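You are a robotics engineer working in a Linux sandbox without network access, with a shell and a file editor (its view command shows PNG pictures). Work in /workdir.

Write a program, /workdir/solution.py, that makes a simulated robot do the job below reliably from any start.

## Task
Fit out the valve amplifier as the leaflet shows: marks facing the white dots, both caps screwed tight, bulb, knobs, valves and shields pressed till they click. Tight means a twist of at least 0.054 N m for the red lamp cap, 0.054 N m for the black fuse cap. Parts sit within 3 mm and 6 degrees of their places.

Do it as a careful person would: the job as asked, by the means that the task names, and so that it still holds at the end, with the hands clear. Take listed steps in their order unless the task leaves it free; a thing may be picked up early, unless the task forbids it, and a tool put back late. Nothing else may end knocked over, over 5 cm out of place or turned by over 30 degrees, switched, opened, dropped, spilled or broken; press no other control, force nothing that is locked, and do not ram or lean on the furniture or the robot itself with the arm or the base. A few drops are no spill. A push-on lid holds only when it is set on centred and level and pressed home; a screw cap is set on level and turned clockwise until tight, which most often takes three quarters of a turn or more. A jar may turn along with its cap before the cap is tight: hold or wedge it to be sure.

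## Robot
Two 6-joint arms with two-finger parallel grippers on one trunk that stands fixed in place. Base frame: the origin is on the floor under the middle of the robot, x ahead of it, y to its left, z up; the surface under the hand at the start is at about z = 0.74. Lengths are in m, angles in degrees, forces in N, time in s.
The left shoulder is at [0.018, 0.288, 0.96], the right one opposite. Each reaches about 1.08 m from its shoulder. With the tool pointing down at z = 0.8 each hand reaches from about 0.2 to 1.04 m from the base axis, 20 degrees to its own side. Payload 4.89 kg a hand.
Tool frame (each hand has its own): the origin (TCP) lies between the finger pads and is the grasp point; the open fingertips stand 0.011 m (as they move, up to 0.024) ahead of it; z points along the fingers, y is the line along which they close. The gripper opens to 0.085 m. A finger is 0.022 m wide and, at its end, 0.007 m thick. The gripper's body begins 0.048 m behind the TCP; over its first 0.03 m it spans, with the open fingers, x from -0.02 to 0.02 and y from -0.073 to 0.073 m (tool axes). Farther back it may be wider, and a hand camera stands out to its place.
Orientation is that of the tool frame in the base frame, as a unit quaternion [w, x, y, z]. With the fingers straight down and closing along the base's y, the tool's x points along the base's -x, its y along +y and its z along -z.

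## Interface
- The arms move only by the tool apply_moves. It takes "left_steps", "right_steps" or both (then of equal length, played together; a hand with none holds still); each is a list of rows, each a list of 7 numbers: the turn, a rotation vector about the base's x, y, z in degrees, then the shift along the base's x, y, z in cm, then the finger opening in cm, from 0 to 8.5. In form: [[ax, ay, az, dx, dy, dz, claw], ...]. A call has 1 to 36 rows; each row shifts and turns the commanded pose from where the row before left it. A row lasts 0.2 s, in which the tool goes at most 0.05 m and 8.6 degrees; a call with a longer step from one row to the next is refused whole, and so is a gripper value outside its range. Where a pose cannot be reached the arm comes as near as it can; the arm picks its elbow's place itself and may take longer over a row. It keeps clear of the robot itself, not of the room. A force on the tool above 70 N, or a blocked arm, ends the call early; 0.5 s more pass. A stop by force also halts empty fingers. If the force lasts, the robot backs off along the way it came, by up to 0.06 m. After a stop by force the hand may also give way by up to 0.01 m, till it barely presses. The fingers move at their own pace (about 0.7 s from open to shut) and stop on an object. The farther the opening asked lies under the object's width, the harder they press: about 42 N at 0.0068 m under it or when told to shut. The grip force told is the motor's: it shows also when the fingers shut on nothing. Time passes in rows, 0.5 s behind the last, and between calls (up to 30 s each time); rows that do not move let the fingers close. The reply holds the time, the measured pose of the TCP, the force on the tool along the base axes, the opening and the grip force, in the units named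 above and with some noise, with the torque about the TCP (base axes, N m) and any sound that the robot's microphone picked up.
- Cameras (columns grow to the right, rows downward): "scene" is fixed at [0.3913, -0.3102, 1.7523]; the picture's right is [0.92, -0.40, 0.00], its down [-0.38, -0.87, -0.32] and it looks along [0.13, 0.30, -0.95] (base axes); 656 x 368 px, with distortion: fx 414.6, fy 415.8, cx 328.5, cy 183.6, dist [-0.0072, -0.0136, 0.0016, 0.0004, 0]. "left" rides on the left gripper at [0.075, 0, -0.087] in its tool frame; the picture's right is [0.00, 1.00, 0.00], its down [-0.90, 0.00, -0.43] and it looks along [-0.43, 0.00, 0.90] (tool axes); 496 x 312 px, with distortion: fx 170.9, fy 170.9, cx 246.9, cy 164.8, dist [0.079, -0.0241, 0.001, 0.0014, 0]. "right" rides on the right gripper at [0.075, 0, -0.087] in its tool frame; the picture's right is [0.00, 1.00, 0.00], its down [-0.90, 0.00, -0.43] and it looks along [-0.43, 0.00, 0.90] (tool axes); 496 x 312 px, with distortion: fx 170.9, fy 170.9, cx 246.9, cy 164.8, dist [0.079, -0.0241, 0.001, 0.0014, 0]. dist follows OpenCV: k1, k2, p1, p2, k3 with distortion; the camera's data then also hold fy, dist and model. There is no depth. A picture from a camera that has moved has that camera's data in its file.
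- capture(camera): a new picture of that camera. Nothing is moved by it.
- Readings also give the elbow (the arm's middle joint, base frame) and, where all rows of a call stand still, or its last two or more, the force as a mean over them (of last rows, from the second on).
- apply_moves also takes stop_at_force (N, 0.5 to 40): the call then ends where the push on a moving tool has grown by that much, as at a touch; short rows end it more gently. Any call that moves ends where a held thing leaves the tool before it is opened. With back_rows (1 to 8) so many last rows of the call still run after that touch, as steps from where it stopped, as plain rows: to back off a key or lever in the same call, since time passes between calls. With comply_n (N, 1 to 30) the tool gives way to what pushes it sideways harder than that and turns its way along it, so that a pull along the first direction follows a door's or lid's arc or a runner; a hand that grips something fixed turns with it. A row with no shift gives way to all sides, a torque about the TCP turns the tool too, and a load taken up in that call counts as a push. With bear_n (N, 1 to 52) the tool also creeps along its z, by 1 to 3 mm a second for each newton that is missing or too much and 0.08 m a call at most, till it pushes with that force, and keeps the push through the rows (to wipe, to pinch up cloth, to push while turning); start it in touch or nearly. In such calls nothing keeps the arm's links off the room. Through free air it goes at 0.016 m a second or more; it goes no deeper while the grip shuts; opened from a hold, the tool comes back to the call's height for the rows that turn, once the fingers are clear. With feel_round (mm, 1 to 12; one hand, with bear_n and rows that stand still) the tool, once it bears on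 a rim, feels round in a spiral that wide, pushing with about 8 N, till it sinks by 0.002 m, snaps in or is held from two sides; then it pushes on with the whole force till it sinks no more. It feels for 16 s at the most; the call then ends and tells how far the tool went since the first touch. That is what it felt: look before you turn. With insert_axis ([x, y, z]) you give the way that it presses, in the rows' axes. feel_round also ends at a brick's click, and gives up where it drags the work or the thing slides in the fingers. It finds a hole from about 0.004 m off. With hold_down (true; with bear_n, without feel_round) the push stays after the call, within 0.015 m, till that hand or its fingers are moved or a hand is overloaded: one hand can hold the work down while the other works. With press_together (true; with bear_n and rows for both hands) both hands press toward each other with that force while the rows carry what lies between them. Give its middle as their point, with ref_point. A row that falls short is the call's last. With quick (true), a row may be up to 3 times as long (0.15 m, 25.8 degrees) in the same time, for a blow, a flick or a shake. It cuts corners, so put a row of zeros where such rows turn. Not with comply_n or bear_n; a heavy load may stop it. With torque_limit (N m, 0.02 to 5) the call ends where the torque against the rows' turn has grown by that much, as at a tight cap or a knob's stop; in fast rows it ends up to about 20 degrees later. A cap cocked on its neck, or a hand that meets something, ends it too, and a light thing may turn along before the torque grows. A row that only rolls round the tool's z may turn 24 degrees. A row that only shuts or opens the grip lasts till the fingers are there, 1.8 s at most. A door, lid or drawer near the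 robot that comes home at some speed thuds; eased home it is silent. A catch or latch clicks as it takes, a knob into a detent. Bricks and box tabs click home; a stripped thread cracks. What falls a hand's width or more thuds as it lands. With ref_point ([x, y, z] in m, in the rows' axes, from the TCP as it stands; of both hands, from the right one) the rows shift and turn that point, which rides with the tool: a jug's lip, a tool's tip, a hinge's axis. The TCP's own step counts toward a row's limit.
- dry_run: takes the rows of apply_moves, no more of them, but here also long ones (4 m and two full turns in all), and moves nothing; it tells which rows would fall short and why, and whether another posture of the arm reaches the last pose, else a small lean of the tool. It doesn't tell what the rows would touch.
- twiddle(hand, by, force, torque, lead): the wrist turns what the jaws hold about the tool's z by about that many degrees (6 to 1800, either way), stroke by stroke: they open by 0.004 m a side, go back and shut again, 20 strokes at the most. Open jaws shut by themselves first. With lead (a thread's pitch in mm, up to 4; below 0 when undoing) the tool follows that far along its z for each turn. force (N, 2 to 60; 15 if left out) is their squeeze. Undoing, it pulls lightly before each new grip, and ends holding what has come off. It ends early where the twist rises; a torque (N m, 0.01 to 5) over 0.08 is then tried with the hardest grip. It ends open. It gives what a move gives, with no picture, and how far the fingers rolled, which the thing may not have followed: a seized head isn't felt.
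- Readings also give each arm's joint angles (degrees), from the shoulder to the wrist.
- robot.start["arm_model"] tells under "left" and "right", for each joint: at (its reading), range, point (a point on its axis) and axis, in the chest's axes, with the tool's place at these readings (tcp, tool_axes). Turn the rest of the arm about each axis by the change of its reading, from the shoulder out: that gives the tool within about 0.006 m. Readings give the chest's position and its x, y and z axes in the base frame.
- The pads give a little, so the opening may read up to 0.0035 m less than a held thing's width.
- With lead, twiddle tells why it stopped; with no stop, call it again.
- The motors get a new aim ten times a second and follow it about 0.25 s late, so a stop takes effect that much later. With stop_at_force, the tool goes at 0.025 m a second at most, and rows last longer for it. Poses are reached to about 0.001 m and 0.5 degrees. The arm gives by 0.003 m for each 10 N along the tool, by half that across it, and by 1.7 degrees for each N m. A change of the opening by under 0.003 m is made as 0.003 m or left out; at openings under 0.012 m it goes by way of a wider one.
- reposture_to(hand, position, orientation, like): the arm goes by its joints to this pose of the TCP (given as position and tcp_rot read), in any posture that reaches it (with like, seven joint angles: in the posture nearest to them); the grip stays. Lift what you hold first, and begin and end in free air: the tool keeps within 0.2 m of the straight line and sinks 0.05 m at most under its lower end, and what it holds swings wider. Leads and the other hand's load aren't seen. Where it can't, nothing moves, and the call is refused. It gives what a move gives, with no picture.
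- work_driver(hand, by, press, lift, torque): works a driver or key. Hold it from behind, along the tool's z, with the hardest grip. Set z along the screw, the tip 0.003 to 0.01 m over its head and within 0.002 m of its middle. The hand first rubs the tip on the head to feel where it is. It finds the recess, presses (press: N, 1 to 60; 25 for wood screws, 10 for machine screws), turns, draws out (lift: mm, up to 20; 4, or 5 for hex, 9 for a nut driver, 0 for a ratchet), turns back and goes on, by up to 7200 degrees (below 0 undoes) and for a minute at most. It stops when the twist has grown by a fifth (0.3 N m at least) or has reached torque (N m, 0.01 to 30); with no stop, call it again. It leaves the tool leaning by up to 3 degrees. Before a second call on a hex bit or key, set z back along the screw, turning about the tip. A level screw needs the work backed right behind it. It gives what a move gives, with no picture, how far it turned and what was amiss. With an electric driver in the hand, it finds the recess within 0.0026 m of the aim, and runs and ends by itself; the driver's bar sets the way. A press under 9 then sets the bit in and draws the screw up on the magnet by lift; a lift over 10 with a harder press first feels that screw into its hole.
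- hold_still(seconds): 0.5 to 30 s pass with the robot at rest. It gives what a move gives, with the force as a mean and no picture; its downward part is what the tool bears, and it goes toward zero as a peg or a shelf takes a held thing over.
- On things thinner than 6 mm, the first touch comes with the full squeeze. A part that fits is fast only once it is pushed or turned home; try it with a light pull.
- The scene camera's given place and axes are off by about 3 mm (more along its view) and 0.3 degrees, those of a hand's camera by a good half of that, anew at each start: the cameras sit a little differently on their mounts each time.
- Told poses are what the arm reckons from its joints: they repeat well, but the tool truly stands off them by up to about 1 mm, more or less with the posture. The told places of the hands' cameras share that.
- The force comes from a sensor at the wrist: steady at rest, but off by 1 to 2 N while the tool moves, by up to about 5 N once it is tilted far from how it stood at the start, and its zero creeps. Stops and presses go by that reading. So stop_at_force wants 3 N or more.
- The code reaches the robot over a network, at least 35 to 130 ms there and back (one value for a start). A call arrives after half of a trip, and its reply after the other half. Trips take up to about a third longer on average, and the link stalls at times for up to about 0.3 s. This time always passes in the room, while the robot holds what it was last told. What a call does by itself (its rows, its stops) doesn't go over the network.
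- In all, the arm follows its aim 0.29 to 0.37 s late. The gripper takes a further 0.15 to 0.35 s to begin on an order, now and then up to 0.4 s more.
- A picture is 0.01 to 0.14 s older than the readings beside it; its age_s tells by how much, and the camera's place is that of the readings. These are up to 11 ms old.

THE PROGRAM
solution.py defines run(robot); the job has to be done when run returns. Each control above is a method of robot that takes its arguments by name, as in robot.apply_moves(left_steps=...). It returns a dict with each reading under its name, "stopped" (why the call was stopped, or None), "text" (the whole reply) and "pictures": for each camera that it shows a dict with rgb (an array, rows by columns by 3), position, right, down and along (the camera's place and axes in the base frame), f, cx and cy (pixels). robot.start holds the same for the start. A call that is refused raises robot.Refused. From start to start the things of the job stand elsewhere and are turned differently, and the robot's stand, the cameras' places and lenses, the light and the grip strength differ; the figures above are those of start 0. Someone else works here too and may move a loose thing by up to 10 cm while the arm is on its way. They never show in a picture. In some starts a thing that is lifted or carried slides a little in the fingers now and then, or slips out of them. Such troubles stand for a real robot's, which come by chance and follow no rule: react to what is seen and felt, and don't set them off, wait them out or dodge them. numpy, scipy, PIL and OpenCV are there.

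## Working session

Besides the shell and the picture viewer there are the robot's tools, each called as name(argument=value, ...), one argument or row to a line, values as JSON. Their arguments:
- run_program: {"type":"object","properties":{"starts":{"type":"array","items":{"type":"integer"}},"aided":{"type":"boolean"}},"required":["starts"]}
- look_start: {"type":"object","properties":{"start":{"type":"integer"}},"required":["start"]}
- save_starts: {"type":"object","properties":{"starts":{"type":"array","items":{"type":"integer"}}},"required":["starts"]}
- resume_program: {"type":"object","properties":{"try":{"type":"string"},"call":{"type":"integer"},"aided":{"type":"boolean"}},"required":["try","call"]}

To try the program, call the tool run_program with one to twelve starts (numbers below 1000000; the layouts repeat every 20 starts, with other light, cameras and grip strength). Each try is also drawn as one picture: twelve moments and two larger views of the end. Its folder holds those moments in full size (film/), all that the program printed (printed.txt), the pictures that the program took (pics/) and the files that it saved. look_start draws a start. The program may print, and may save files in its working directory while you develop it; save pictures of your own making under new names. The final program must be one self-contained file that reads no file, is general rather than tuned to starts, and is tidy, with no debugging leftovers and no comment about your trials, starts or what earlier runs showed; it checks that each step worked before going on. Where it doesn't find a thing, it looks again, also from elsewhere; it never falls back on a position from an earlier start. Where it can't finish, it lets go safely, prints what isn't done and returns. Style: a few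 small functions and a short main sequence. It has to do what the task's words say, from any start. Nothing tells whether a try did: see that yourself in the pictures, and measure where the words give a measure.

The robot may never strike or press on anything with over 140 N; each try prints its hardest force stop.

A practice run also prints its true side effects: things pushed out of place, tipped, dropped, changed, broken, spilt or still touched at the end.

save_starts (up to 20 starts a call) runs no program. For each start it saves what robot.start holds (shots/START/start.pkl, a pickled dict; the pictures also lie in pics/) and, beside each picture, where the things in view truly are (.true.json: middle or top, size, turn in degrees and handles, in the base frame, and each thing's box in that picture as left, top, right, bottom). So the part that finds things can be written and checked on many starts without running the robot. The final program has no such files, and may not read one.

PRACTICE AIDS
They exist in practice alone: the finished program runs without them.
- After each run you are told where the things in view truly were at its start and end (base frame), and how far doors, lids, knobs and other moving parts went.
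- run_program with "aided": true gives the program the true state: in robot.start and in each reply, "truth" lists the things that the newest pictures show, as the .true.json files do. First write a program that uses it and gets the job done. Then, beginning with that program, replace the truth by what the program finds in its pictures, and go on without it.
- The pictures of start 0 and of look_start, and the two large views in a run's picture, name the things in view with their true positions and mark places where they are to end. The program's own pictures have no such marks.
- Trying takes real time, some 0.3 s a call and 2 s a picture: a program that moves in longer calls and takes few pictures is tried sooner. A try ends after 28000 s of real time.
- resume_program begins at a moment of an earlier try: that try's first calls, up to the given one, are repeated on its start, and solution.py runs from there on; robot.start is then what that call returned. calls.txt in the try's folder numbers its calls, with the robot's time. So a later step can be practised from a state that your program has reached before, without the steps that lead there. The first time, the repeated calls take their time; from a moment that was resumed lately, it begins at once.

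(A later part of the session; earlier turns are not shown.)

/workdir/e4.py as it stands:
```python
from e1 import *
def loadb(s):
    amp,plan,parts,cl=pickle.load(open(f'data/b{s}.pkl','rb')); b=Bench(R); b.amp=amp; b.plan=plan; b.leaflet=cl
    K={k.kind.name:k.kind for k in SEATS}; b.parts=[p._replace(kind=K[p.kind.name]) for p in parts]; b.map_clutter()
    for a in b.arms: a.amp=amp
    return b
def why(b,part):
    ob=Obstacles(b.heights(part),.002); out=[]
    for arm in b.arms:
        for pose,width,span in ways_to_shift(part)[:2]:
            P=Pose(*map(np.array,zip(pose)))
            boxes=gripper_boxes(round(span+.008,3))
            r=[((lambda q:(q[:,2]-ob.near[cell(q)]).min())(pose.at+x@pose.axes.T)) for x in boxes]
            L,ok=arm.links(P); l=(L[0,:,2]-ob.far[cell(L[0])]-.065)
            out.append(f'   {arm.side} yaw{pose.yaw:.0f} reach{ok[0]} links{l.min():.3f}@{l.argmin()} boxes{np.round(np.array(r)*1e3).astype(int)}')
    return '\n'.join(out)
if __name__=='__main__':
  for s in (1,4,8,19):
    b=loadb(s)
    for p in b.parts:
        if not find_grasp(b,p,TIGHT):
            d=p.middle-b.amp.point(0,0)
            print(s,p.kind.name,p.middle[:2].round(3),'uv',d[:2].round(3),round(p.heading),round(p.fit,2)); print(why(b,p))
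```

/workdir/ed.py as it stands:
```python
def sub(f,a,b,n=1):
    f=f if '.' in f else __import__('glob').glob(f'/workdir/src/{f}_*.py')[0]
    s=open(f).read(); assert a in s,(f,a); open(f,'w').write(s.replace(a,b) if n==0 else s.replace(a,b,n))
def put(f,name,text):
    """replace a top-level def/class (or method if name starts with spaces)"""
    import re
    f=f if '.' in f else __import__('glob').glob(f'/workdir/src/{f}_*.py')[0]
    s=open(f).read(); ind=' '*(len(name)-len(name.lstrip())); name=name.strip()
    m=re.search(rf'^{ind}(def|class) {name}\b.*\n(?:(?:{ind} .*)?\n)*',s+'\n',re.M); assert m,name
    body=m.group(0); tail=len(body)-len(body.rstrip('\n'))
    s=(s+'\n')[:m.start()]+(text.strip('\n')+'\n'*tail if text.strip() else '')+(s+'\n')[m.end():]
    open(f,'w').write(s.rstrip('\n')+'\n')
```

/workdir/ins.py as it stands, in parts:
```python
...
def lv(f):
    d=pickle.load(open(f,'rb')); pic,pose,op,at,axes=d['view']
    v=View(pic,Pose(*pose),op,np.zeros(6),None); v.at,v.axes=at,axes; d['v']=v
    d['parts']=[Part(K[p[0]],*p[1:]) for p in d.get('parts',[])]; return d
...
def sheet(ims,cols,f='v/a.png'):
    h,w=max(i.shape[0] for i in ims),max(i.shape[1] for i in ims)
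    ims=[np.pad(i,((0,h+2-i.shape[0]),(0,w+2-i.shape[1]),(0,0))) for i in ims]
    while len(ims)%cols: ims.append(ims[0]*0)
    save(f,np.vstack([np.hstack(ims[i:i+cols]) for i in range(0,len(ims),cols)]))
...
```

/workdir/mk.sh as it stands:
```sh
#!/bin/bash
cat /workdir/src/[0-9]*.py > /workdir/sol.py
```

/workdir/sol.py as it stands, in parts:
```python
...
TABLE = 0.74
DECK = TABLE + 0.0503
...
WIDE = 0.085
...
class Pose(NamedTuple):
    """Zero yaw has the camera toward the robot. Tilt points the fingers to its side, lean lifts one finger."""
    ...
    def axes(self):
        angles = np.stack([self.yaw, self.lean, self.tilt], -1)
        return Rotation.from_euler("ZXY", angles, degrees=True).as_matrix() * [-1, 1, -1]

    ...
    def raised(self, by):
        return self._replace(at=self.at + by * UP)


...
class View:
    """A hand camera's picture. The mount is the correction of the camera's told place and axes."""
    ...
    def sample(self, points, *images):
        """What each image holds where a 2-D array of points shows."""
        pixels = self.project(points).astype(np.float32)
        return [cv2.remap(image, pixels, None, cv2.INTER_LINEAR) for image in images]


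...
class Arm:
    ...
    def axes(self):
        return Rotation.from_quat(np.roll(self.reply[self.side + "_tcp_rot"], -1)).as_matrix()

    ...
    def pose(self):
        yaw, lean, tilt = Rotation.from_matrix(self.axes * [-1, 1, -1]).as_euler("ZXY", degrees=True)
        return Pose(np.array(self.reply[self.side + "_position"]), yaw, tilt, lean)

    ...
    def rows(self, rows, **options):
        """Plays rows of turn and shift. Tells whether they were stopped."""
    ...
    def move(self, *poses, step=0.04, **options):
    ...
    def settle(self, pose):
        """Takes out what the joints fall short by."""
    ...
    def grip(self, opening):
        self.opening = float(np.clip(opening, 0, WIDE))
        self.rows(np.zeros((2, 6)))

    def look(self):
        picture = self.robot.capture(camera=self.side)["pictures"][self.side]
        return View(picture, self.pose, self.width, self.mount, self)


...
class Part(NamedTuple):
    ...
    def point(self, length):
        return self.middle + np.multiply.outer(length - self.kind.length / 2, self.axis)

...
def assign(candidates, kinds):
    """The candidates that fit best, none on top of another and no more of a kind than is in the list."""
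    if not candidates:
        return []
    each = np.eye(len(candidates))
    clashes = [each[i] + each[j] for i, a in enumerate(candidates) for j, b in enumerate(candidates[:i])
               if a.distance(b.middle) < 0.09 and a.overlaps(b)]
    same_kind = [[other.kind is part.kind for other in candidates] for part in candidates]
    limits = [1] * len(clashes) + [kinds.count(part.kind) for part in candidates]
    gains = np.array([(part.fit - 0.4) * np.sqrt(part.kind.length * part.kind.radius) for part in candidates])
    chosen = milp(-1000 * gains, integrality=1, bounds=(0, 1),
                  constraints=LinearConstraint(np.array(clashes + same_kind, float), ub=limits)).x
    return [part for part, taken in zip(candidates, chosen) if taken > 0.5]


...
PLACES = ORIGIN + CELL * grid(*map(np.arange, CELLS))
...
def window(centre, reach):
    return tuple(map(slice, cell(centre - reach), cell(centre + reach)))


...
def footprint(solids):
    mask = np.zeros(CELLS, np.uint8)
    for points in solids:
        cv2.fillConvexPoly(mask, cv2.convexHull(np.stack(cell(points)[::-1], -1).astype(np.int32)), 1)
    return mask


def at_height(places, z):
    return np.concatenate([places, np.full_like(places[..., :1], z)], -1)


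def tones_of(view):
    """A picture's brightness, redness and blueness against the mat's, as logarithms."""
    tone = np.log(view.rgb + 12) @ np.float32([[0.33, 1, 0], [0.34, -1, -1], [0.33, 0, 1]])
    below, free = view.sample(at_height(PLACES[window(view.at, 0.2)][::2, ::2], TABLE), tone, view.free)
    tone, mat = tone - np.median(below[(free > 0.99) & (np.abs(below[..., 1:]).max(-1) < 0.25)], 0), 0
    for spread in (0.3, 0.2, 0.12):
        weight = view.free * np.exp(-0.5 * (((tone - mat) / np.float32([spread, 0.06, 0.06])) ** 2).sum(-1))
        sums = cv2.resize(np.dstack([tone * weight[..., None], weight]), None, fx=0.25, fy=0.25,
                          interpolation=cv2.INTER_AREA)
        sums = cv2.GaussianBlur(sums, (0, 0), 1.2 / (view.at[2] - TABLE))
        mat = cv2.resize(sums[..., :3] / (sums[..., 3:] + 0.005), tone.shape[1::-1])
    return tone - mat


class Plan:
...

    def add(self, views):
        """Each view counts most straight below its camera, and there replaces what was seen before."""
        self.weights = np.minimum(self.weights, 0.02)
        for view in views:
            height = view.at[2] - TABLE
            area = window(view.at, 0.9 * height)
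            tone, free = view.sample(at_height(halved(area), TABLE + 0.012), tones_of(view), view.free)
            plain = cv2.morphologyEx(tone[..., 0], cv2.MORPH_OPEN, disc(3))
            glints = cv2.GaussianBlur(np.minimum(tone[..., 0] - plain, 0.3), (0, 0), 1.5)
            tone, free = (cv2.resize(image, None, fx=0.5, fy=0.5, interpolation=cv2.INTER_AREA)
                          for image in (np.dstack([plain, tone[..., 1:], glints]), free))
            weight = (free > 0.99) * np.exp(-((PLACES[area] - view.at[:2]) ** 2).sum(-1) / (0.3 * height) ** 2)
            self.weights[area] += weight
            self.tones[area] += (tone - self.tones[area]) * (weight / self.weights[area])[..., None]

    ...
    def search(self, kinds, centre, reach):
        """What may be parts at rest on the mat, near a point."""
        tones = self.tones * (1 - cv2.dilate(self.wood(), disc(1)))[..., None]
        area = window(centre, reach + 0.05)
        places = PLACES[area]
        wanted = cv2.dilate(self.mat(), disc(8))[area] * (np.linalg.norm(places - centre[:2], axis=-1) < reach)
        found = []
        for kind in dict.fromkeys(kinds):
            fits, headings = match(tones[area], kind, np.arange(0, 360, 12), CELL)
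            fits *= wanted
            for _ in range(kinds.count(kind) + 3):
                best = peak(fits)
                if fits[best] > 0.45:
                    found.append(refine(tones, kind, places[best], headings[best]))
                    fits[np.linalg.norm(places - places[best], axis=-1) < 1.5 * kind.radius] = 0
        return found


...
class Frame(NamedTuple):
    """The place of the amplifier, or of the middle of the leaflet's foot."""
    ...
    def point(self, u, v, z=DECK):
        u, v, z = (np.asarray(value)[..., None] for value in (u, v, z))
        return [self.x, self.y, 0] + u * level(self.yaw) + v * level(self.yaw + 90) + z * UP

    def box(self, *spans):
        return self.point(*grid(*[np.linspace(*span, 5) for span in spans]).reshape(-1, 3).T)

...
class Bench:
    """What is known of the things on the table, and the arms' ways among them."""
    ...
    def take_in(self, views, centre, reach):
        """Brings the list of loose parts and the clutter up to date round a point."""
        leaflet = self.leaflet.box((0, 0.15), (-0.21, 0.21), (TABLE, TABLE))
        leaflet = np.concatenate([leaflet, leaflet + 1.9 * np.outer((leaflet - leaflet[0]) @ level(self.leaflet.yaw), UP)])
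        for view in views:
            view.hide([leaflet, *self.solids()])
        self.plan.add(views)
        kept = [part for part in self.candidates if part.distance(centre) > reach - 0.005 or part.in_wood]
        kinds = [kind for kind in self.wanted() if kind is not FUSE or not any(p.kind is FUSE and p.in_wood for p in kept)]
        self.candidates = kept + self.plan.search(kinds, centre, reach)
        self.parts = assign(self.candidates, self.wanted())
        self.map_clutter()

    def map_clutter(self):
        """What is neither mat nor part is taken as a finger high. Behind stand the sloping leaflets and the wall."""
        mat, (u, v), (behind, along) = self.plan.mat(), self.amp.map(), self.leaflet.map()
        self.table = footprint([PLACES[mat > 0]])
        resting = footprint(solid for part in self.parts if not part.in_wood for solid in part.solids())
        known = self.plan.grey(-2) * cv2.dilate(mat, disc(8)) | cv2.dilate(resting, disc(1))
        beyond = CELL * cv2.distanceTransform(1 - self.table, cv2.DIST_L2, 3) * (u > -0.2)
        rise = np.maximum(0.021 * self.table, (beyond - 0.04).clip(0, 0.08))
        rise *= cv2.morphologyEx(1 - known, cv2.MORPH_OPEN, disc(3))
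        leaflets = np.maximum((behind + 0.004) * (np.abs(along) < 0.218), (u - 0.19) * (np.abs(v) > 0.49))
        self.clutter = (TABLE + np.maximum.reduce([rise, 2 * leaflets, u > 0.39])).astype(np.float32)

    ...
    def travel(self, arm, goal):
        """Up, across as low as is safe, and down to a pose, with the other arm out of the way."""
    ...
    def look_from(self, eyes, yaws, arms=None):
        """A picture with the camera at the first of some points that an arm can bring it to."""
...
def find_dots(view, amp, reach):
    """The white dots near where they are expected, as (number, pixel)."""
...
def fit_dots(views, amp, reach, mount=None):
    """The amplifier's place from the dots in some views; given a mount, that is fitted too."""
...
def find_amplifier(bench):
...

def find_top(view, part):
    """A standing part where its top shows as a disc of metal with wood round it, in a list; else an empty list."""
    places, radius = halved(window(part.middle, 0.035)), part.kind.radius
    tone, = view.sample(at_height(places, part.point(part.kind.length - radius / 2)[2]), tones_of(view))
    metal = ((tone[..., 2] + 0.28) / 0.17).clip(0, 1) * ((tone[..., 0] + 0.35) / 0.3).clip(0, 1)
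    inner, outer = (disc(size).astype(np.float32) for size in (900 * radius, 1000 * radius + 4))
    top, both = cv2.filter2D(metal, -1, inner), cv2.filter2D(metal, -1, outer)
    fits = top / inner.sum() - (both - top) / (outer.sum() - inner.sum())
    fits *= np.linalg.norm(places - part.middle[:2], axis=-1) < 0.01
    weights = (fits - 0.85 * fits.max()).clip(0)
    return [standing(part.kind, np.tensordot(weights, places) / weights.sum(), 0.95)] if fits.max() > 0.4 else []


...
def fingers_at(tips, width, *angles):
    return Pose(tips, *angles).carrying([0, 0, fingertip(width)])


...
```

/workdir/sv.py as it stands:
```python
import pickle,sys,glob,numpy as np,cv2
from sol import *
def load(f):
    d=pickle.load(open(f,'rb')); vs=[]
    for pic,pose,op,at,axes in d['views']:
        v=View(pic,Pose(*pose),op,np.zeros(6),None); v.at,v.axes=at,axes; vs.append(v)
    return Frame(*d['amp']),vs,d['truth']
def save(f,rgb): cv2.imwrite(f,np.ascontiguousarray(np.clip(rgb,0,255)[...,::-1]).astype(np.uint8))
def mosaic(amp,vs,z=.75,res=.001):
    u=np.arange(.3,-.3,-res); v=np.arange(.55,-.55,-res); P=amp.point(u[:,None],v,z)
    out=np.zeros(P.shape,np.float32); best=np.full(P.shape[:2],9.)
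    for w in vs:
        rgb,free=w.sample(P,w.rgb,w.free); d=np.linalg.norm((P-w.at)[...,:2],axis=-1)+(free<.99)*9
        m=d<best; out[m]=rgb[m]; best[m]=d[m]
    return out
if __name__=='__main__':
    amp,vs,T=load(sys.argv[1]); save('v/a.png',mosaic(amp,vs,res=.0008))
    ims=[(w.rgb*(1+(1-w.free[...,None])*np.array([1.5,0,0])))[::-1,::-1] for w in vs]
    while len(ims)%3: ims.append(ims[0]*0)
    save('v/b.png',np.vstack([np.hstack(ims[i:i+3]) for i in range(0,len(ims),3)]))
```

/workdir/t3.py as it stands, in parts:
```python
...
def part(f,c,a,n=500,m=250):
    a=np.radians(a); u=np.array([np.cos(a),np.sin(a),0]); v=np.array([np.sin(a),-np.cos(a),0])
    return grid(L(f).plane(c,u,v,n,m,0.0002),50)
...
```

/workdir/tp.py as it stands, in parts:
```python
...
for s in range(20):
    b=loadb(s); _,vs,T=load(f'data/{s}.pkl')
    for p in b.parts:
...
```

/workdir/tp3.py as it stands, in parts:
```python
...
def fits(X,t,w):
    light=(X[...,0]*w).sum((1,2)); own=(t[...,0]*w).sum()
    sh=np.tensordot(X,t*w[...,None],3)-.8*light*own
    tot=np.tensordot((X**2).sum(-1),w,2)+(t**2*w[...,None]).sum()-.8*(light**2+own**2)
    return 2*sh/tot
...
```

```bash
cd /workdir && cat > t9.py <<'E'
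from e4 import *
from ins import lv,sheet
for s,f in ((3,'runs/015_start3/insp_019.pkl'),):
    b=loadb(s); d=lv(f); v=d['v']; b.candidates=list(b.parts); c=d['asked'][1]; b.amp=Frame(*d['amp'])
    b.loaded=[SEATS[i] for i in d['loaded']]
    b.take_in([v],c,.07)
    for p in b.candidates: print(p.kind.name,p.middle.round(3).tolist(),round(p.heading),round(float(p.fit),2),any(p is q for q in b.parts))
E
python3 t9.py
```

```text
bulb [0.78, -0.177, 0.745] 95 0.92 False
fuse cap [0.849, -0.354, 0.749] 7 0.91 True
lamp cap [0.732, -0.27, 0.75] 227 0.95 True
cream knob [0.522, 0.087, 0.749] 351 0.88 True
cream knob [0.559, -0.328, 0.749] 351 0.87 True
black knob [0.586, 0.293, 0.749] 351 0.92 True
black knob [0.546, -0.248, 0.749] 351 0.75 True
black knob [0.485, 0.14, 0.749] 351 0.77 True
small valve [0.485, 0.271, 0.75] 173 0.84 True
small valve [0.446, -0.079, 0.75] 235 0.81 True
shield [0.795, -0.01, 0.754] 49 0.93 True
shield [0.656, -0.312, 0.754] 47 0.91 True
shield [0.5, -0.071, 0.754] 149 0.91 True
power valve [0.799, 0.126, 0.756] 277 0.83 True
power valve [0.741, 0.288, 0.756] 47 0.83 True
fuse cap [0.739, 0.272, 0.749] 101 0.74 False
fuse cap [0.797, 0.148, 0.749] 139 0.67 False
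fuse cap [0.725, 0.269, 0.749] 93 0.63 False
fuse cap [0.753, 0.203, 0.749] 165 0.58 False
lamp cap [0.75, 0.151, 0.75] 161 0.77 False
lamp cap [0.739, 0.146, 0.75] 45 0.69 False
lamp cap [0.727, 0.159, 0.75] 345 0.66 False
lamp cap [0.745, 0.16, 0.75] 267 0.67 False
cream knob [0.695, 0.213, 0.749] 351 0.49 False
black knob [0.739, 0.273, 0.749] 351 0.55 False
black knob [0.794, 0.149, 0.749] 351 0.54 False
small valve [0.738, 0.273, 0.75] 33 0.72 False
small valve [0.801, 0.146, 0.75] 321 0.67 False
small valve [0.724, 0.271, 0.75] 267 0.61 False
small valve [0.749, 0.196, 0.75] 87 0.57 True
small valve [0.75, 0.181, 0.75] 343 0.51 False
small valve [0.76, 0.2, 0.75] 327 0.55 False
rectifier [0.743, 0.173, 0.756] 73 0.9 False
rectifier [0.731, 0.134, 0.756] 253 0.82 True
rectifier [0.759, 0.153, 0.756] 357 0.72 False
power valve [0.733, 0.276, 0.756] 231 0.66 False
power valve [0.796, 0.145, 0.756] 99 0.63 False
power valve [0.75, 0.277, 0.756] 21 0.64 False
power valve [0.742, 0.256, 0.756] 317 0.53 False
```

```bash
cd /workdir; cat > t9.py <<'E'
from ins import *
ims=[]
for s in range(20):
    amp,vs,T=load(f'data/{s}.pkl'); res=.003
    u=np.arange(.42,-.3,-res); v=np.arange(.7,-.62,-res); P=amp.point(u[:,None],v,TABLE)
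    out=np.zeros(P.shape,np.float32); best=np.full(P.shape[:2],9.)
    for w in vs:
        rgb,free=w.sample(P,w.rgb,w.free); d=np.linalg.norm((P-w.at)[...,:2],axis=-1)+(free<.99)*9
        m=d<best; out[m]=rgb[m]; best[m]=d[m]
    for a in (.15,-.22): out[np.abs(u-a).argmin(),::2]=(255,255,0)
    for a in (.36,-.36): out[::2,np.abs(v-a).argmin()]=(255,255,0)
    cv2.putText(out,f'{s} {amp.x:.2f} {amp.y:.2f}',(170,230),0,.5,(0,255,255),1); ims.append(out)
sheet(ims,4)
E
python3 t9.py
```

```text
(no output)
```

View /workdir/v/a.png

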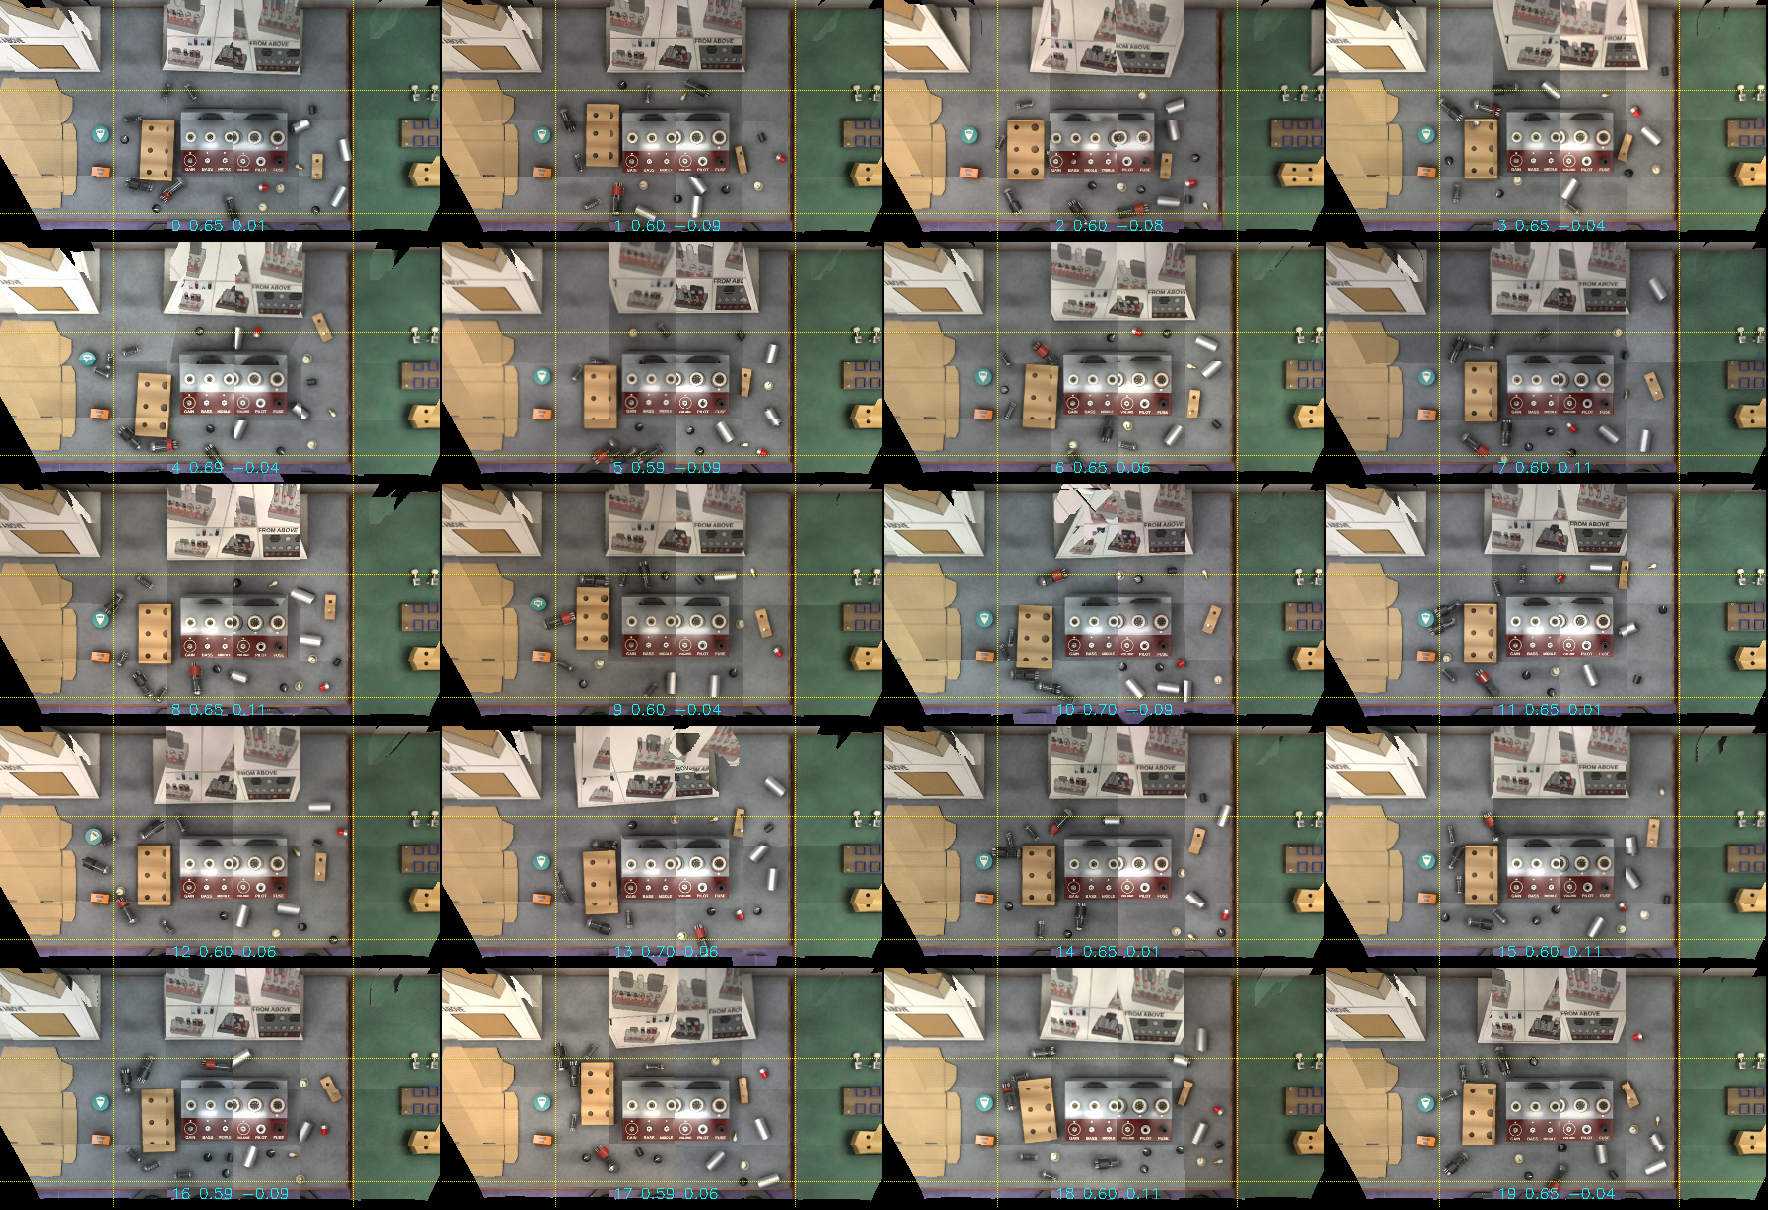

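```bash
cd /workdir && python3 - <<'E'
from ed import *
sub('3','(np.abs(v) > 0.49)','((v > 0.39) | (v < -0.55))')
sub('2','''    gains = np.array([(part.fit - 0.4) * np.sqrt(part.kind.length * part.kind.radius) for part in candidates])
    chosen = milp(-1000 * gains,''','''    gains = np.array([np.log(0.4 / (1 - part.fit)) * part.kind.length * part.kind.radius for part in candidates])
    chosen = milp(-1e6 * gains,''')
sub('3','''def tones_of(view):
    """A picture's brightness, redness and blueness against the mat's, as logarithms."""
    tone = np.log(view.rgb + 12) @ np.float32([[0.33, 1, 0], [0.34, -1, -1], [0.33, 0, 1]])
    below, free = view.sample(at_height(PLACES[window(view.at, 0.2)][::2, ::2], TABLE), tone, view.free)
    tone, mat = tone - np.median(below[(free > 0.99) & (np.abs(below[..., 1:]).max(-1) < 0.25)], 0), 0
''','''def tones_of(view, table):
    """A picture's brightness, redness and blueness against those of the mat on the table, as logarithms."""
    tone, area = np.log(view.rgb + 12) @ np.float32([[0.33, 1, 0], [0.34, -1, -1], [0.33, 0, 1]]), window(view.at, 0.25)
    below, free = view.sample(at_height(PLACES[area], TABLE), tone, view.free)
    tone, mat = tone - np.median(below[(free * table[area] > 0.99) & (np.abs(below[..., 1:]).max(-1) < 0.25)], 0), 0
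''')
sub('3','def add(self, views):','def add(self, views, table):')
sub('3','tones_of(view), view.free','tones_of(view, table), view.free')
sub('3','self.plan.add(views)','self.plan.add(views, footprint([self.amp.box((-0.22, 0.2), (-0.32, 0.4), (0, 0))]))')
sub('3','if fits[best] > 0.45:','if fits[best] > 0.5:')
sub('4','def find_top(view, part):','def find_top(view, table, part):')
sub('4','tones_of(view))','tones_of(view, table))')
sub('4','find_top(view, part)\n','find_top(view, bench.table, part)\n')
E
./mk.sh; cp solution.py wrap.py; cat > solution.py <<'E'
import sys,pickle; sys.path.insert(0,'/workdir')
from sol import *
def run(robot):
    b=Bench(robot); find_amplifier(b); out={}
    for arm in b.arms:
        amp=b.amp; D=out[arm.side]={}
        spots = [(-0.08, 0, 0.22, 0), (-0.06, 0.07, 0.2, 0), (-0.06, -0.07, 0.2, 0),(-0.03, -0.09, 0.21, 85), (-0.03, 0.09, 0.21, -85)]
        V=[b.look_from(amp.point(u, v, DECK + z), [amp.yaw + yaw], arms=[arm]) for u, v, z, yaw in spots]; V=[v for v in V if v]
        pk=lambda V:[(v.picture,tuple(v.pose),v.opening) for v in V]
        D['A']=pk(V); amp,_=fit_dots(V[:1],amp,.06)
        for _ in range(3): amp,m=fit_dots(V,amp,.006,np.zeros(6))
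        b.amp=arm.amp=amp; D['amp']=tuple(amp); b.clutter[:]=TABLE+.05
        for tag,z in (('B',.06),('C',.14)):
            V=[]; arm.opening=WIDE
            for yaw in (0,-60,-120,60,120):
                p=Pose(amp.point(-.04,0,DECK+z),yaw)
                if not V: b.travel(arm,p)
                else: arm.move(p)
                V.append(arm.look())
            D[tag]=pk(V)
        D['T']=[]
        for v in (.084,0):
          for yaw in (0,90):
            arm.opening=.016; p=fingers_at(amp.point(-.056,v,DECK+.008),.006,yaw)
            arm.move(p.raised(.03)); arm.move(p,step=.005); arm.settle(p); a=arm.pose.at; f0=arm.reply[arm.side+'_wrist_force']
            arm.grip(0); arm.rows(np.zeros((3,6))); D['T'].append((v,yaw,a,arm.pose.at,f0,arm.reply[arm.side+'_wrist_force'],arm.width))
            arm.grip(.016); arm.move(p.raised(.03))
        arm.opening=WIDE
    pickle.dump(out,open('cal.pkl','wb'))
E
```

```text
(no output)
```

run_program(
  starts=[2,3,4,8,25,46],
  aided=true,
)

```text
start 2: the program ran to its end; ended at 229 s after 125 calls; force stops 0; side effects: none; picture: runs/016_start2/film.png
truly, at the start (base frame, m): mains fuse middle [0.498, -0.223, 0.761], turned -95.0 degrees; small valve middle [0.587, 0.267, 0.75], turned -25.0 degrees; valve shield middle [0.625, -0.244, 0.755], turned -65.0 degrees; small valve middle [0.705, 0.194, 0.75], turned -82.0 degrees; valve shield middle [0.411, -0.229, 0.755], turned 8.0 degrees; small valve middle [0.539, 0.124, 0.75], turned -174.0 degrees; valve shield middle [0.701, -0.254, 0.755], turned -148.0 degrees; power valve middle [0.414, 0.232, 0.756], turned 114.0 degrees; power valve middle [0.381, 0.032, 0.756], turned 131.0 degrees; rectifier valve middle [0.386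, -0.128, 0.756], turned -78.0 degrees; cream amplifier knob middle [0.455, -0.095, 0.749], turned 162.0 degrees; black amplifier knob middle [0.448, -0.151, 0.749], turned 153.0 degrees; black amplifier knob middle [0.544, -0.315, 0.749], turned -165.0 degrees; black amplifier knob middle [0.463, -0.005, 0.749], turned 141.0 degrees; cream amplifier knob middle [0.731, -0.156, 0.749], turned 35.0 degrees; pilot bulb middle [0.398, -0.348, 0.745], turned -69.0 degrees
truly, at the end (base frame, m): mains fuse middle [0.498, -0.223, 0.761], turned -95.0 degrees; small valve middle [0.587, 0.267, 0.75], turned -25.0 degrees; valve shield middle [0.625, -0.244, 0.755], turned -65.0 degrees; small valve middle [0.705, 0.194, 0.75], turned -82.0 degrees; valve shield middle [0.411, -0.229, 0.755], turned 8.0 degrees; small valve middle [0.539, 0.124, 0.75], turned -174.0 degrees; valve shield middle [0.701, -0.254, 0.755], turned -148.0 degrees; power valve middle [0.414, 0.232, 0.756], turned 114.0 degrees; power valve middle [0.381, 0.032, 0.756], turned 131.0 degrees; rectifier valve middle [0.386, -0.128, 0.756], turned -78.0 degrees; cream amplifier knob middle [0.455, -0.095, 0.749], turned 162.0 degrees; black amplifier knob middle [0.448, -0.151, 0.749], turned 153.0 degrees; black amplifier knob middle [0.544, -0.315, 0.749], turned -165.0 degrees; black amplifier knob middle [0.463, -0.005, 0.749], turned 141.0 degrees; cream amplifier knob middle [0.731, -0.156, 0.749], turned 35.0 degrees; black fuse cap middle [0.418, -0.296, 0.749], turned 89.0 degrees

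start 3: the program ran to its end; ended at 219 s after 125 calls; force stops 0; side effects: none; picture: runs/016_start3/film.png
truly, at the start (base frame, m): small valve middle [0.445, -0.08, 0.75], turned -127.0 degrees; valve shield middle [0.498, -0.074, 0.755], turned -114.0 degrees; small valve middle [0.485, 0.27, 0.75], turned -6.0 degrees; valve shield middle [0.794, -0.009, 0.755], turned 154.0 degrees; small valve middle [0.682, 0.221, 0.778], turned -90.0 degrees; valve shield middle [0.656, -0.315, 0.755], turned -28.0 degrees; power valve middle [0.798, 0.121, 0.756], turned -85.0 degrees; power valve middle [0.741, 0.288, 0.756], turned 133.0 degrees; rectifier valve middle [0.745, 0.18, 0.756], turned -105.0 degrees; cream amplifier knob middle [0.559, -0.33, 0.749], turned -57.0 degrees; black amplifier knob middle [0.584, 0.293, 0.749], turned 119.0 degrees; black amplifier knob middle [0.547, -0.247, 0.749], turned -24.0 degrees; black amplifier knob middle [0.485, 0.142, 0.749], turned 69.0 degrees; cream amplifier knob middle [0.523, 0.087, 0.749], turned -84.0 degrees; pilot bulb middle [0.781, -0.179, 0.745], turned -5.0 degrees; red lamp cap middle [0.733, -0.271, 0.75], turned -50.0 degrees
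truly, at the end (base frame, m): small valve middle [0.445, -0.08, 0.75], turned -127.0 degrees; valve shield middle [0.498, -0.074, 0.755], turned -114.0 degrees; small valve middle [0.485, 0.27, 0.75], turned -6.0 degrees; valve shield middle [0.794, -0.009, 0.755], turned 154.0 degrees; small valve middle [0.682, 0.221, 0.778], turned -90.0 degrees; valve shield middle [0.656, -0.315, 0.755], turned -28.0 degrees; power valve middle [0.798, 0.121, 0.756], turned -85.0 degrees; power valve middle [0.741, 0.288, 0.756], turned 133.0 degrees; rectifier valve middle [0.745, 0.18, 0.756], turned -105.0 degrees; cream amplifier knob middle [0.559, -0.33, 0.749], turned -57.0 degrees; black amplifier knob middle [0.584, 0.293, 0.749], turned 119.0 degrees; black amplifier knob middle [0.547, -0.247, 0.749], turned -24.0 degrees; black amplifier knob middle [0.485, 0.142, 0.749], turned 69.0 degrees; cream amplifier knob middle [0.523, 0.087, 0.749], turned -84.0 degrees; pilot bulb middle [0.781, -0.179, 0.745], turned -5.0 degrees; red lamp cap middle [0.733, -0.271, 0.75], turned -50.0 degrees

start 4: the program ran to its end; ended at 233 s after 137 calls; force stops 0; side effects: none; picture: runs/016_start4/film.png
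truly, at the start (base frame, m): mains fuse middle [0.841, -0.315, 0.761], turned -65.0 degrees; small valve middle [0.756, 0.329, 0.75], turned 173.0 degrees; valve shield middle [0.555, -0.06, 0.755], turned -101.0 degrees; small valve middle [0.721, 0.349, 0.75], turned -116.0 degrees; valve shield middle [0.61, -0.239, 0.755], turned 155.0 degrees; small valve middle [0.79, 0.266, 0.75], turned 108.0 degrees; valve shield middle [0.83, -0.054, 0.755], turned -86.0 degrees; power valve middle [0.472, 0.015, 0.755], turned -59.0 degrees; power valve middle [0.525, 0.267, 0.756], turned -107.0 degrees; rectifier valve middle [0.504, 0.17, 0.756], turned -84.0 degrees; cream amplifier knob middle [0.508, -0.275, 0.749], turned 157.0 degrees; black amplifier knob middle [0.556, 0.028, 0.749], turned -29.0 degrees; black amplifier knob middle [0.849, 0.061, 0.749], turned -177.0 degrees; black amplifier knob middle [0.491, -0.18, 0.749], turned 137.0 degrees; cream amplifier knob middle [0.768, -0.261, 0.749], turned -123.0 degrees; pilot bulb middle [0.605, -0.335, 0.745], turned -38.0 degrees
truly, at the end (base frame, m): small valve middle [0.756, 0.329, 0.75], turned 173.0 degrees; valve shield middle [0.555, -0.06, 0.755], turned -101.0 degrees; small valve middle [0.721, 0.349, 0.75], turned -116.0 degrees; valve shield middle [0.61, -0.239, 0.755], turned 155.0 degrees; small valve middle [0.79, 0.266, 0.75], turned 108.0 degrees; valve shield middle [0.83, -0.054, 0.755], turned -86.0 degrees; power valve middle [0.472, 0.015, 0.755], turned -59.0 degrees; power valve middle [0.525, 0.267, 0.756], turned -107.0 degrees; rectifier valve middle [0.504, 0.17, 0.756], turned -84.0 degrees; cream amplifier knob middle [0.508, -0.275, 0.749], turned 157.0 degrees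; black amplifier knob middle [0.556, 0.028, 0.749], turned -29.0 degrees; black amplifier knob middle [0.849, 0.061, 0.749], turned -177.0 degrees; black amplifier knob middle [0.491, -0.18, 0.749], turned 137.0 degrees; cream amplifier knob middle [0.768, -0.261, 0.749], turned -123.0 degrees; pilot bulb middle [0.605, -0.335, 0.745], turned -38.0 degrees; red lamp cap middle [0.847, -0.112, 0.75], turned 79.0 degrees

start 8: the program ran to its end; ended at 231 s after 121 calls; force stops 0; side effects: none; picture: runs/016_start8/film.png
truly, at the start (base frame, m): mains fuse middle [0.679, -0.178, 0.761], turned -92.0 degrees; small valve middle [0.439, 0.329, 0.75], turned 146.0 degrees; valve shield middle [0.491, 0.095, 0.755], turned 174.0 degrees; small valve middle [0.776, 0.379, 0.75], turned 55.0 degrees; valve shield middle [0.6, -0.125, 0.755], turned -175.0 degrees; small valve middle [0.542, 0.444, 0.75], turned 155.0 degrees; valve shield middle [0.734, -0.102, 0.755], turned -10.0 degrees; power valve middle [0.465, 0.383, 0.756], turned 130.0 degrees; power valve middle [0.711, 0.466, 0.756], turned 142.0 degrees; rectifier valve middle [0.481, 0.222, 0.756], turned 6.0 degrees; cream amplifier knob middle [0.543, -0.127, 0.749], turned -133.0 degrees; black amplifier knob middle [0.514, 0.161, 0.749], turned 122.0 degrees; black amplifier knob middle [0.459, -0.04, 0.749], turned 95.0 degrees; black amplifier knob middle [0.773, 0.101, 0.749], turned 76.0 degrees; cream amplifier knob middle [0.464, -0.086, 0.749], turned -163.0 degrees; pilot bulb middle [0.77, -0.007, 0.745], turned 39.0 degrees
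truly, at the end (base frame, m): small valve middle [0.439, 0.329, 0.75], turned 146.0 degrees; valve shield middle [0.491, 0.095, 0.755], turned 174.0 degrees; small valve middle [0.776, 0.379, 0.75], turned 55.0 degrees; small valve middle [0.542, 0.444, 0.75], turned 155.0 degrees; valve shield middle [0.734, -0.102, 0.755], turned -10.0 degrees; power valve middle [0.465, 0.383, 0.756], turned 130.0 degrees; power valve middle [0.711, 0.466, 0.756], turned 142.0 degrees; rectifier valve middle [0.481, 0.222, 0.756], turned 6.0 degrees; cream amplifier knob middle [0.543, -0.127, 0.749], turned -133.0 degrees; black amplifier knob middle [0.514, 0.161, 0.749], turned 122.0 degrees; black amplifier knob middle [0.459, -0.04, 0.749], turned 95.0 degrees; black amplifier knob middle [0.773, 0.101, 0.749], turned 76.0 degrees; cream amplifier knob middle [0.464, -0.086, 0.749], turned -163.0 degrees; red lamp cap middle [0.458, -0.162, 0.75], turned -163.0 degrees; valve amplifier middle [0.65, 0.11, 0.796], turned -90.0 degrees; valve block middle [0.62, 0.345, 0.749], turned -90.0 degrees

start 25: the program ran to its end; ended at 216 s after 121 calls; force stops 0; side effects: none; picture: runs/016_start25/film.png
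truly, at the start (base frame, m): mains fuse middle [0.575, -0.298, 0.761], turned -98.0 degrees; small valve middle [0.62, 0.205, 0.75], turned -121.0 degrees; valve shield middle [0.683, -0.379, 0.755], turned 89.0 degrees; small valve middle [0.748, -0.055, 0.75], turned 38.0 degrees; valve shield middle [0.446, -0.234, 0.755], turned -45.0 degrees; small valve middle [0.658, 0.138, 0.75], turned -102.0 degrees; valve shield middle [0.492, -0.381, 0.755], turned -48.0 degrees; power valve middle [0.383, -0.014, 0.756], turned -146.0 degrees; power valve middle [0.377, 0.059, 0.756], turned -145.0 degrees; rectifier valve middle [0.389, 0.12, 0.756], turned 128.0 degrees; cream amplifier knob middle [0.586, -0.367, 0.749], turned -134.0 degrees; black amplifier knob middle [0.452, -0.132, 0.749], turned -156.0 degrees; black amplifier knob middle [0.389, -0.162, 0.749], turned -165.0 degrees; black amplifier knob middle [0.461, 0.02, 0.749], turned -164.0 degrees; cream amplifier knob middle [0.743, 0.037, 0.749], turned -149.0 degrees; pilot bulb middle [0.409, -0.296, 0.745], turned 175.0 degrees
truly, at the end (base frame, m): small valve middle [0.62, 0.205, 0.75], turned -121.0 degrees; valve shield middle [0.683, -0.379, 0.755], turned 89.0 degrees; small valve middle [0.748, -0.055, 0.75], turned 38.0 degrees; valve shield middle [0.446, -0.234, 0.755], turned -45.0 degrees; small valve middle [0.658, 0.138, 0.75], turned -102.0 degrees; valve shield middle [0.492, -0.381, 0.755], turned -48.0 degrees; power valve middle [0.383, -0.014, 0.756], turned -146.0 degrees; power valve middle [0.377, 0.059, 0.756], turned -145.0 degrees; rectifier valve middle [0.389, 0.12, 0.756], turned 128.0 degrees; cream amplifier knob middle [0.586, -0.367, 0.749], turned -134.0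 degrees; black amplifier knob middle [0.452, -0.132, 0.749], turned -156.0 degrees; black amplifier knob middle [0.389, -0.162, 0.749], turned -165.0 degrees; black amplifier knob middle [0.461, 0.02, 0.749], turned -164.0 degrees; cream amplifier knob middle [0.743, 0.037, 0.749], turned -149.0 degrees; pilot bulb middle [0.409, -0.296, 0.745], turned 175.0 degrees; red lamp cap middle [0.387, -0.352, 0.75], turned -19.0 degrees

start 46: the program ran to its end; ended at 223 s after 126 calls; force stops 0; side effects: none; picture: runs/016_start46/film.png
truly, at the start (base frame, m): mains fuse middle [0.563, -0.169, 0.761], turned -96.0 degrees; small valve middle [0.456, 0.027, 0.75], turned -102.0 degrees; valve shield middle [0.684, -0.223, 0.755], turned -125.0 degrees; small valve middle [0.562, 0.379, 0.75], turned 156.0 degrees; valve shield middle [0.765, -0.209, 0.755], turned 169.0 degrees; small valve middle [0.715, 0.394, 0.75], turned -148.0 degrees; valve shield middle [0.485, -0.103, 0.755], turned 69.0 degrees; power valve middle [0.507, 0.089, 0.756], turned 52.0 degrees; power valve middle [0.409, 0.184, 0.755], turned -51.0 degrees; rectifier valve middle [0.73, 0.274, 0.756], turned 47.0 degrees; cream amplifier knob middle [0.458, 0.191, 0.749], turned 13.0 degrees; black amplifier knob middle [0.624, 0.397, 0.749], turned 176.0 degrees; black amplifier knob middle [0.791, -0.087, 0.749], turned 0.0 degrees; black amplifier knob middle [0.779, 0.078, 0.749], turned -117.0 degrees; cream amplifier knob middle [0.516, 0.029, 0.749], turned 95.0 degrees; pilot bulb middle [0.692, -0.163, 0.745], turned 175.0 degrees
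truly, at the end (base frame, m): small valve middle [0.456, 0.027, 0.75], turned -102.0 degrees; valve shield middle [0.684, -0.223, 0.755], turned -125.0 degrees; small valve middle [0.562, 0.379, 0.75], turned 156.0 degrees; valve shield middle [0.765, -0.209, 0.755], turned 169.0 degrees; small valve middle [0.715, 0.394, 0.75], turned -148.0 degrees; valve shield middle [0.485, -0.103, 0.755], turned 69.0 degrees; power valve middle [0.507, 0.089, 0.756], turned 52.0 degrees; power valve middle [0.409, 0.184, 0.755], turned -51.0 degrees; rectifier valve middle [0.73, 0.274, 0.756], turned 47.0 degrees; cream amplifier knob middle [0.458, 0.191, 0.749], turned 13.0 degrees; black amplifier knob middle [0.624, 0.397, 0.749], turned 176.0 degrees; black amplifier knob middle [0.779, 0.078, 0.749], turned -117.0 degrees; cream amplifier knob middle [0.516, 0.029, 0.749], turned 95.0 degrees; pilot bulb middle [0.692, -0.163, 0.745], turned 175.0 degrees; red lamp cap middle [0.796, 0.0, 0.75], turned -18.0 degrees; valve amplifier middle [0.65, 0.06, 0.796], turned -90.0 degrees
```

```bash
cd /workdir && cp wrap.py solution.py; cat > c2.py <<'E'
from sv import *
np.set_printoptions(precision=1,suppress=True,linewidth=170,legacy='1.25')
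for f in sorted(glob.glob('runs/016_*/cal.pkl')):
    O=pickle.load(open(f,'rb'))
    for side,D in O.items():
        a0=Frame(*D['amp']); T=np.array([round((a0.x+.004)/.05)*.05-.004,round((a0.y-.01)/.05)*.05+.01])
        s=f'{f[14:-8]:>2} {side[0]}'
        for tags in ('A','B','C','BC'):
            V=[View(p,Pose(*q),o,np.zeros(6),None) for t in tags for p,q,o in D[t]]; amp,m=a0,np.zeros(6)
            try:
                for _ in range(3): amp,m=fit_dots(V,amp,.006,m)
                s+=f' {tags}{(np.array(amp[:2])-T)*1e3}'
            except Trouble: s+=f' {tags} none{[len(find_dots(v,amp,.006)) for v in V]}'
        t=[(b[:2]-T-[-.056,v])[int(yaw==0)]*1e3 for v,yaw,a,b,f0,f1,w in D['T']]
        F=[f1[int(yaw==0)]-f0[int(yaw==0)] for v,yaw,a,b,f0,f1,w in D['T']]
        print(s,'touch',np.array(t)[[1,0,3,2]],'F',np.array(F)[[1,0,3,2]])
E
python3 c2.py
```

```text
 2 l A[-0.5 -0.3] B[-0.6 -0.2] C[-0.4 -0.4] BC[-0.5 -0.3] touch [0.3 0.1 0.4 0.3] F [0.6 0.5 3.1 2.1]
 2 r A[ 1.2 -0.7] B[ 1.2 -0.7] C[ 1.1 -0.7] BC[ 1.2 -0.8] touch [-0.1  0.2 -0.2  0.3] F [-4.2  2.2 -3.4  3.7]
25 l A[-0.9  0.6] B[-0.9  0.5] C[-0.9  0.5] BC[-0.9  0.5] touch [-0.1  0.3  0.1  0.3] F [ 2.7 -2.7  2.5 -1. ]
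25 r A[ 0.1 -1.2] B[ 0.1 -1.3] C[ 0.2 -1.2] BC[ 0.2 -1.3] touch [-0.3  0.1 -0.2  0.2] F [-2.6  4.9  0.3  3.3]
 3 l A[0.5 0.5] B[0.5 0.4] C[0.5 0.5] BC[0.5 0.5] touch [-0.1  0.4 -0.1  0.3] F [-2.6 -2.9  0.  -0.4]
 3 r A[-1.1  1.3] B[-1.   1.4] C[-1.1  1.5] BC[-1.1  1.4] touch [-0.1  0.2 -0.4  0.5] F [ 2.  -3.9  2.9 -3.5]
 4 l A[-0.8  0.6] B[-0.7  0.7] C[-0.6  0.5] BC[-0.7  0.6] touch [-0.  -0.2 -0.   0.1] F [ 2.6 -2.1  2.4 -2.7]
 4 r A[-1.6 -1.2] B[-1.6 -1. ] C[-1.7 -1. ] BC[-1.6 -1. ] touch [-0.1 -0.1 -0.2 -0.1] F [3.8 2.5 3.  2.8]
46 l A[-1.1 -0.6] B[-1.  -0.6] C[-1.2 -0.4] BC[-1.  -0.5] touch [-0.4 -0.5 -0.4 -0.5] F [1.7 2.7 0.5 0.4]
46 r A[-0.2 -0.4] B[-0.2 -0.5] C[-0.2 -0.5] BC[-0.2 -0.5] touch [-0.7 -0.1 -0.8 -0. ] F [-2.2  2.7 -1.7  0.7]
 8 l A[-0.6 -0.6] B[-0.7 -0.5] C[-0.7 -0.6] BC[-0.7 -0.5] touch [ 0.2  0.1 -0.   0. ] F [2.8 2.3 3.9 2.7]
 8 r A[1.5 0.1] B[ 1.5 -0.1] C[ 1.2 -0.1] BC[ 1.4 -0.1] touch [0.9 0.2 0.7 0.4] F [-2.1  3.7 -3.7  1.3]
```

```bash
cd /workdir && cat > c3.py <<'E'
from sv import *
np.set_printoptions(precision=2,suppress=True,linewidth=170,legacy='1.25')
for f in sorted(glob.glob('runs/016_*/cal.pkl'))[:3]:
    O=pickle.load(open(f,'rb'))
    for side,D in O.items():
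        print(f,side,list(D['B'][0][0]))
        for p,q,o in D['B']:
            P=Pose(*q); print('  ',round(P.yaw),(p['position']-P.at)@P.axes*1e3,Rotation.from_matrix(P.axes.T@np.array([p[k] for k in ("right", "down", "along")]).T).as_euler('zxy',degrees=True))
E
python3 c3.py
```

```text
runs/016_start2/cal.pkl left ['position', 'right', 'down', 'along', 'f', 'cx', 'cy', 'fy', 'dist', 'model', 'age_s', 'rgb']
   0 [ 76.08   0.02 -87.75] [ 89.97   0.09 -25.54]
   -60 [ 75.13  -0.73 -87.65] [ 89.96   0.02 -25.52]
   -120 [ 74.47  -0.6  -87.71] [ 90.01  -0.06 -25.56]
   60 [ 75.72   0.61 -88.  ] [ 89.98   0.02 -25.45]
   120 [ 74.87   0.83 -87.92] [ 89.97   0.01 -25.44]
runs/016_start2/cal.pkl right ['position', 'right', 'down', 'along', 'f', 'cx', 'cy', 'fy', 'dist', 'model', 'age_s', 'rgb']
   0 [ 73.76  -0.91 -88.41] [ 90.02   0.01 -25.51]
   -60 [ 73.54   0.79 -88.65] [ 90.01  -0.08 -25.46]
   -120 [ 74.89   1.71 -88.4 ] [ 90.06  -0.05 -25.53]
   60 [ 75.15  -1.57 -88.41] [ 89.92   0.04 -25.53]
   120 [ 76.65  -0.41 -88.03] [ 89.98  -0.02 -25.5 ]
runs/016_start25/cal.pkl left ['position', 'right', 'down', 'along', 'f', 'cx', 'cy', 'fy', 'dist', 'model', 'age_s', 'rgb']
   0 [ 75.61   0.37 -87.7 ] [ 90.12  -0.01 -25.52]
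   -60 [ 75.68  -0.82 -87.79] [ 90.08  -0.03 -25.47]
   -120 [ 74.65  -0.75 -87.91] [ 90.02  -0.03 -25.38]
   60 [ 75.52   1.02 -87.81] [ 90.03   0.07 -25.58]
   120 [ 74.98   0.55 -87.84] [ 89.97   0.05 -25.57]
runs/016_start25/cal.pkl right ['position', 'right', 'down', 'along', 'f', 'cx', 'cy', 'fy', 'dist', 'model', 'age_s', 'rgb']
   0 [ 74.53  -1.75 -88.25] [ 90.06  -0.12 -25.55]
   -60 [ 73.6   -0.15 -87.91] [ 90.07  -0.01 -25.5 ]
   -120 [ 73.73   1.3  -88.39] [ 90.11   0.03 -25.38]
   60 [ 76.2   -1.31 -88.23] [ 90.12  -0.01 -25.54]
   120 [ 76.89   0.39 -87.92] [ 90.03   0.09 -25.64]
runs/016_start3/cal.pkl left ['position', 'right', 'down', 'along', 'f', 'cx', 'cy', 'fy', 'dist', 'model', 'age_s', 'rgb']
   0 [ 74.18   0.03 -88.05] [ 89.94   0.03 -25.49]
   -60 [ 75.07   0.66 -87.73] [ 89.98   0.04 -25.49]
   -120 [ 75.52   0.22 -87.78] [ 89.98  -0.03 -25.48]
   60 [ 74.56  -0.71 -87.27] [ 89.96   0.01 -25.53]
   120 [ 75.53  -0.52 -87.53] [ 90.04   0.04 -25.5 ]
runs/016_start3/cal.pkl right ['position', 'right', 'down', 'along', 'f', 'cx', 'cy', 'fy', 'dist', 'model', 'age_s', 'rgb']
   0 [ 75.41   0.92 -88.3 ] [ 89.99  -0.02 -25.42]
   -60 [ 76.38   0.21 -88.12] [ 89.96   0.02 -25.54]
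   -120 [ 75.61  -1.04 -88.  ] [ 90.02   0.   -25.5 ]
   60 [ 74.3    1.12 -88.3 ] [ 89.98   0.07 -25.49]
   120 [ 73.47   0.06 -88.22] [ 89.95  -0.06 -25.5 ]
```

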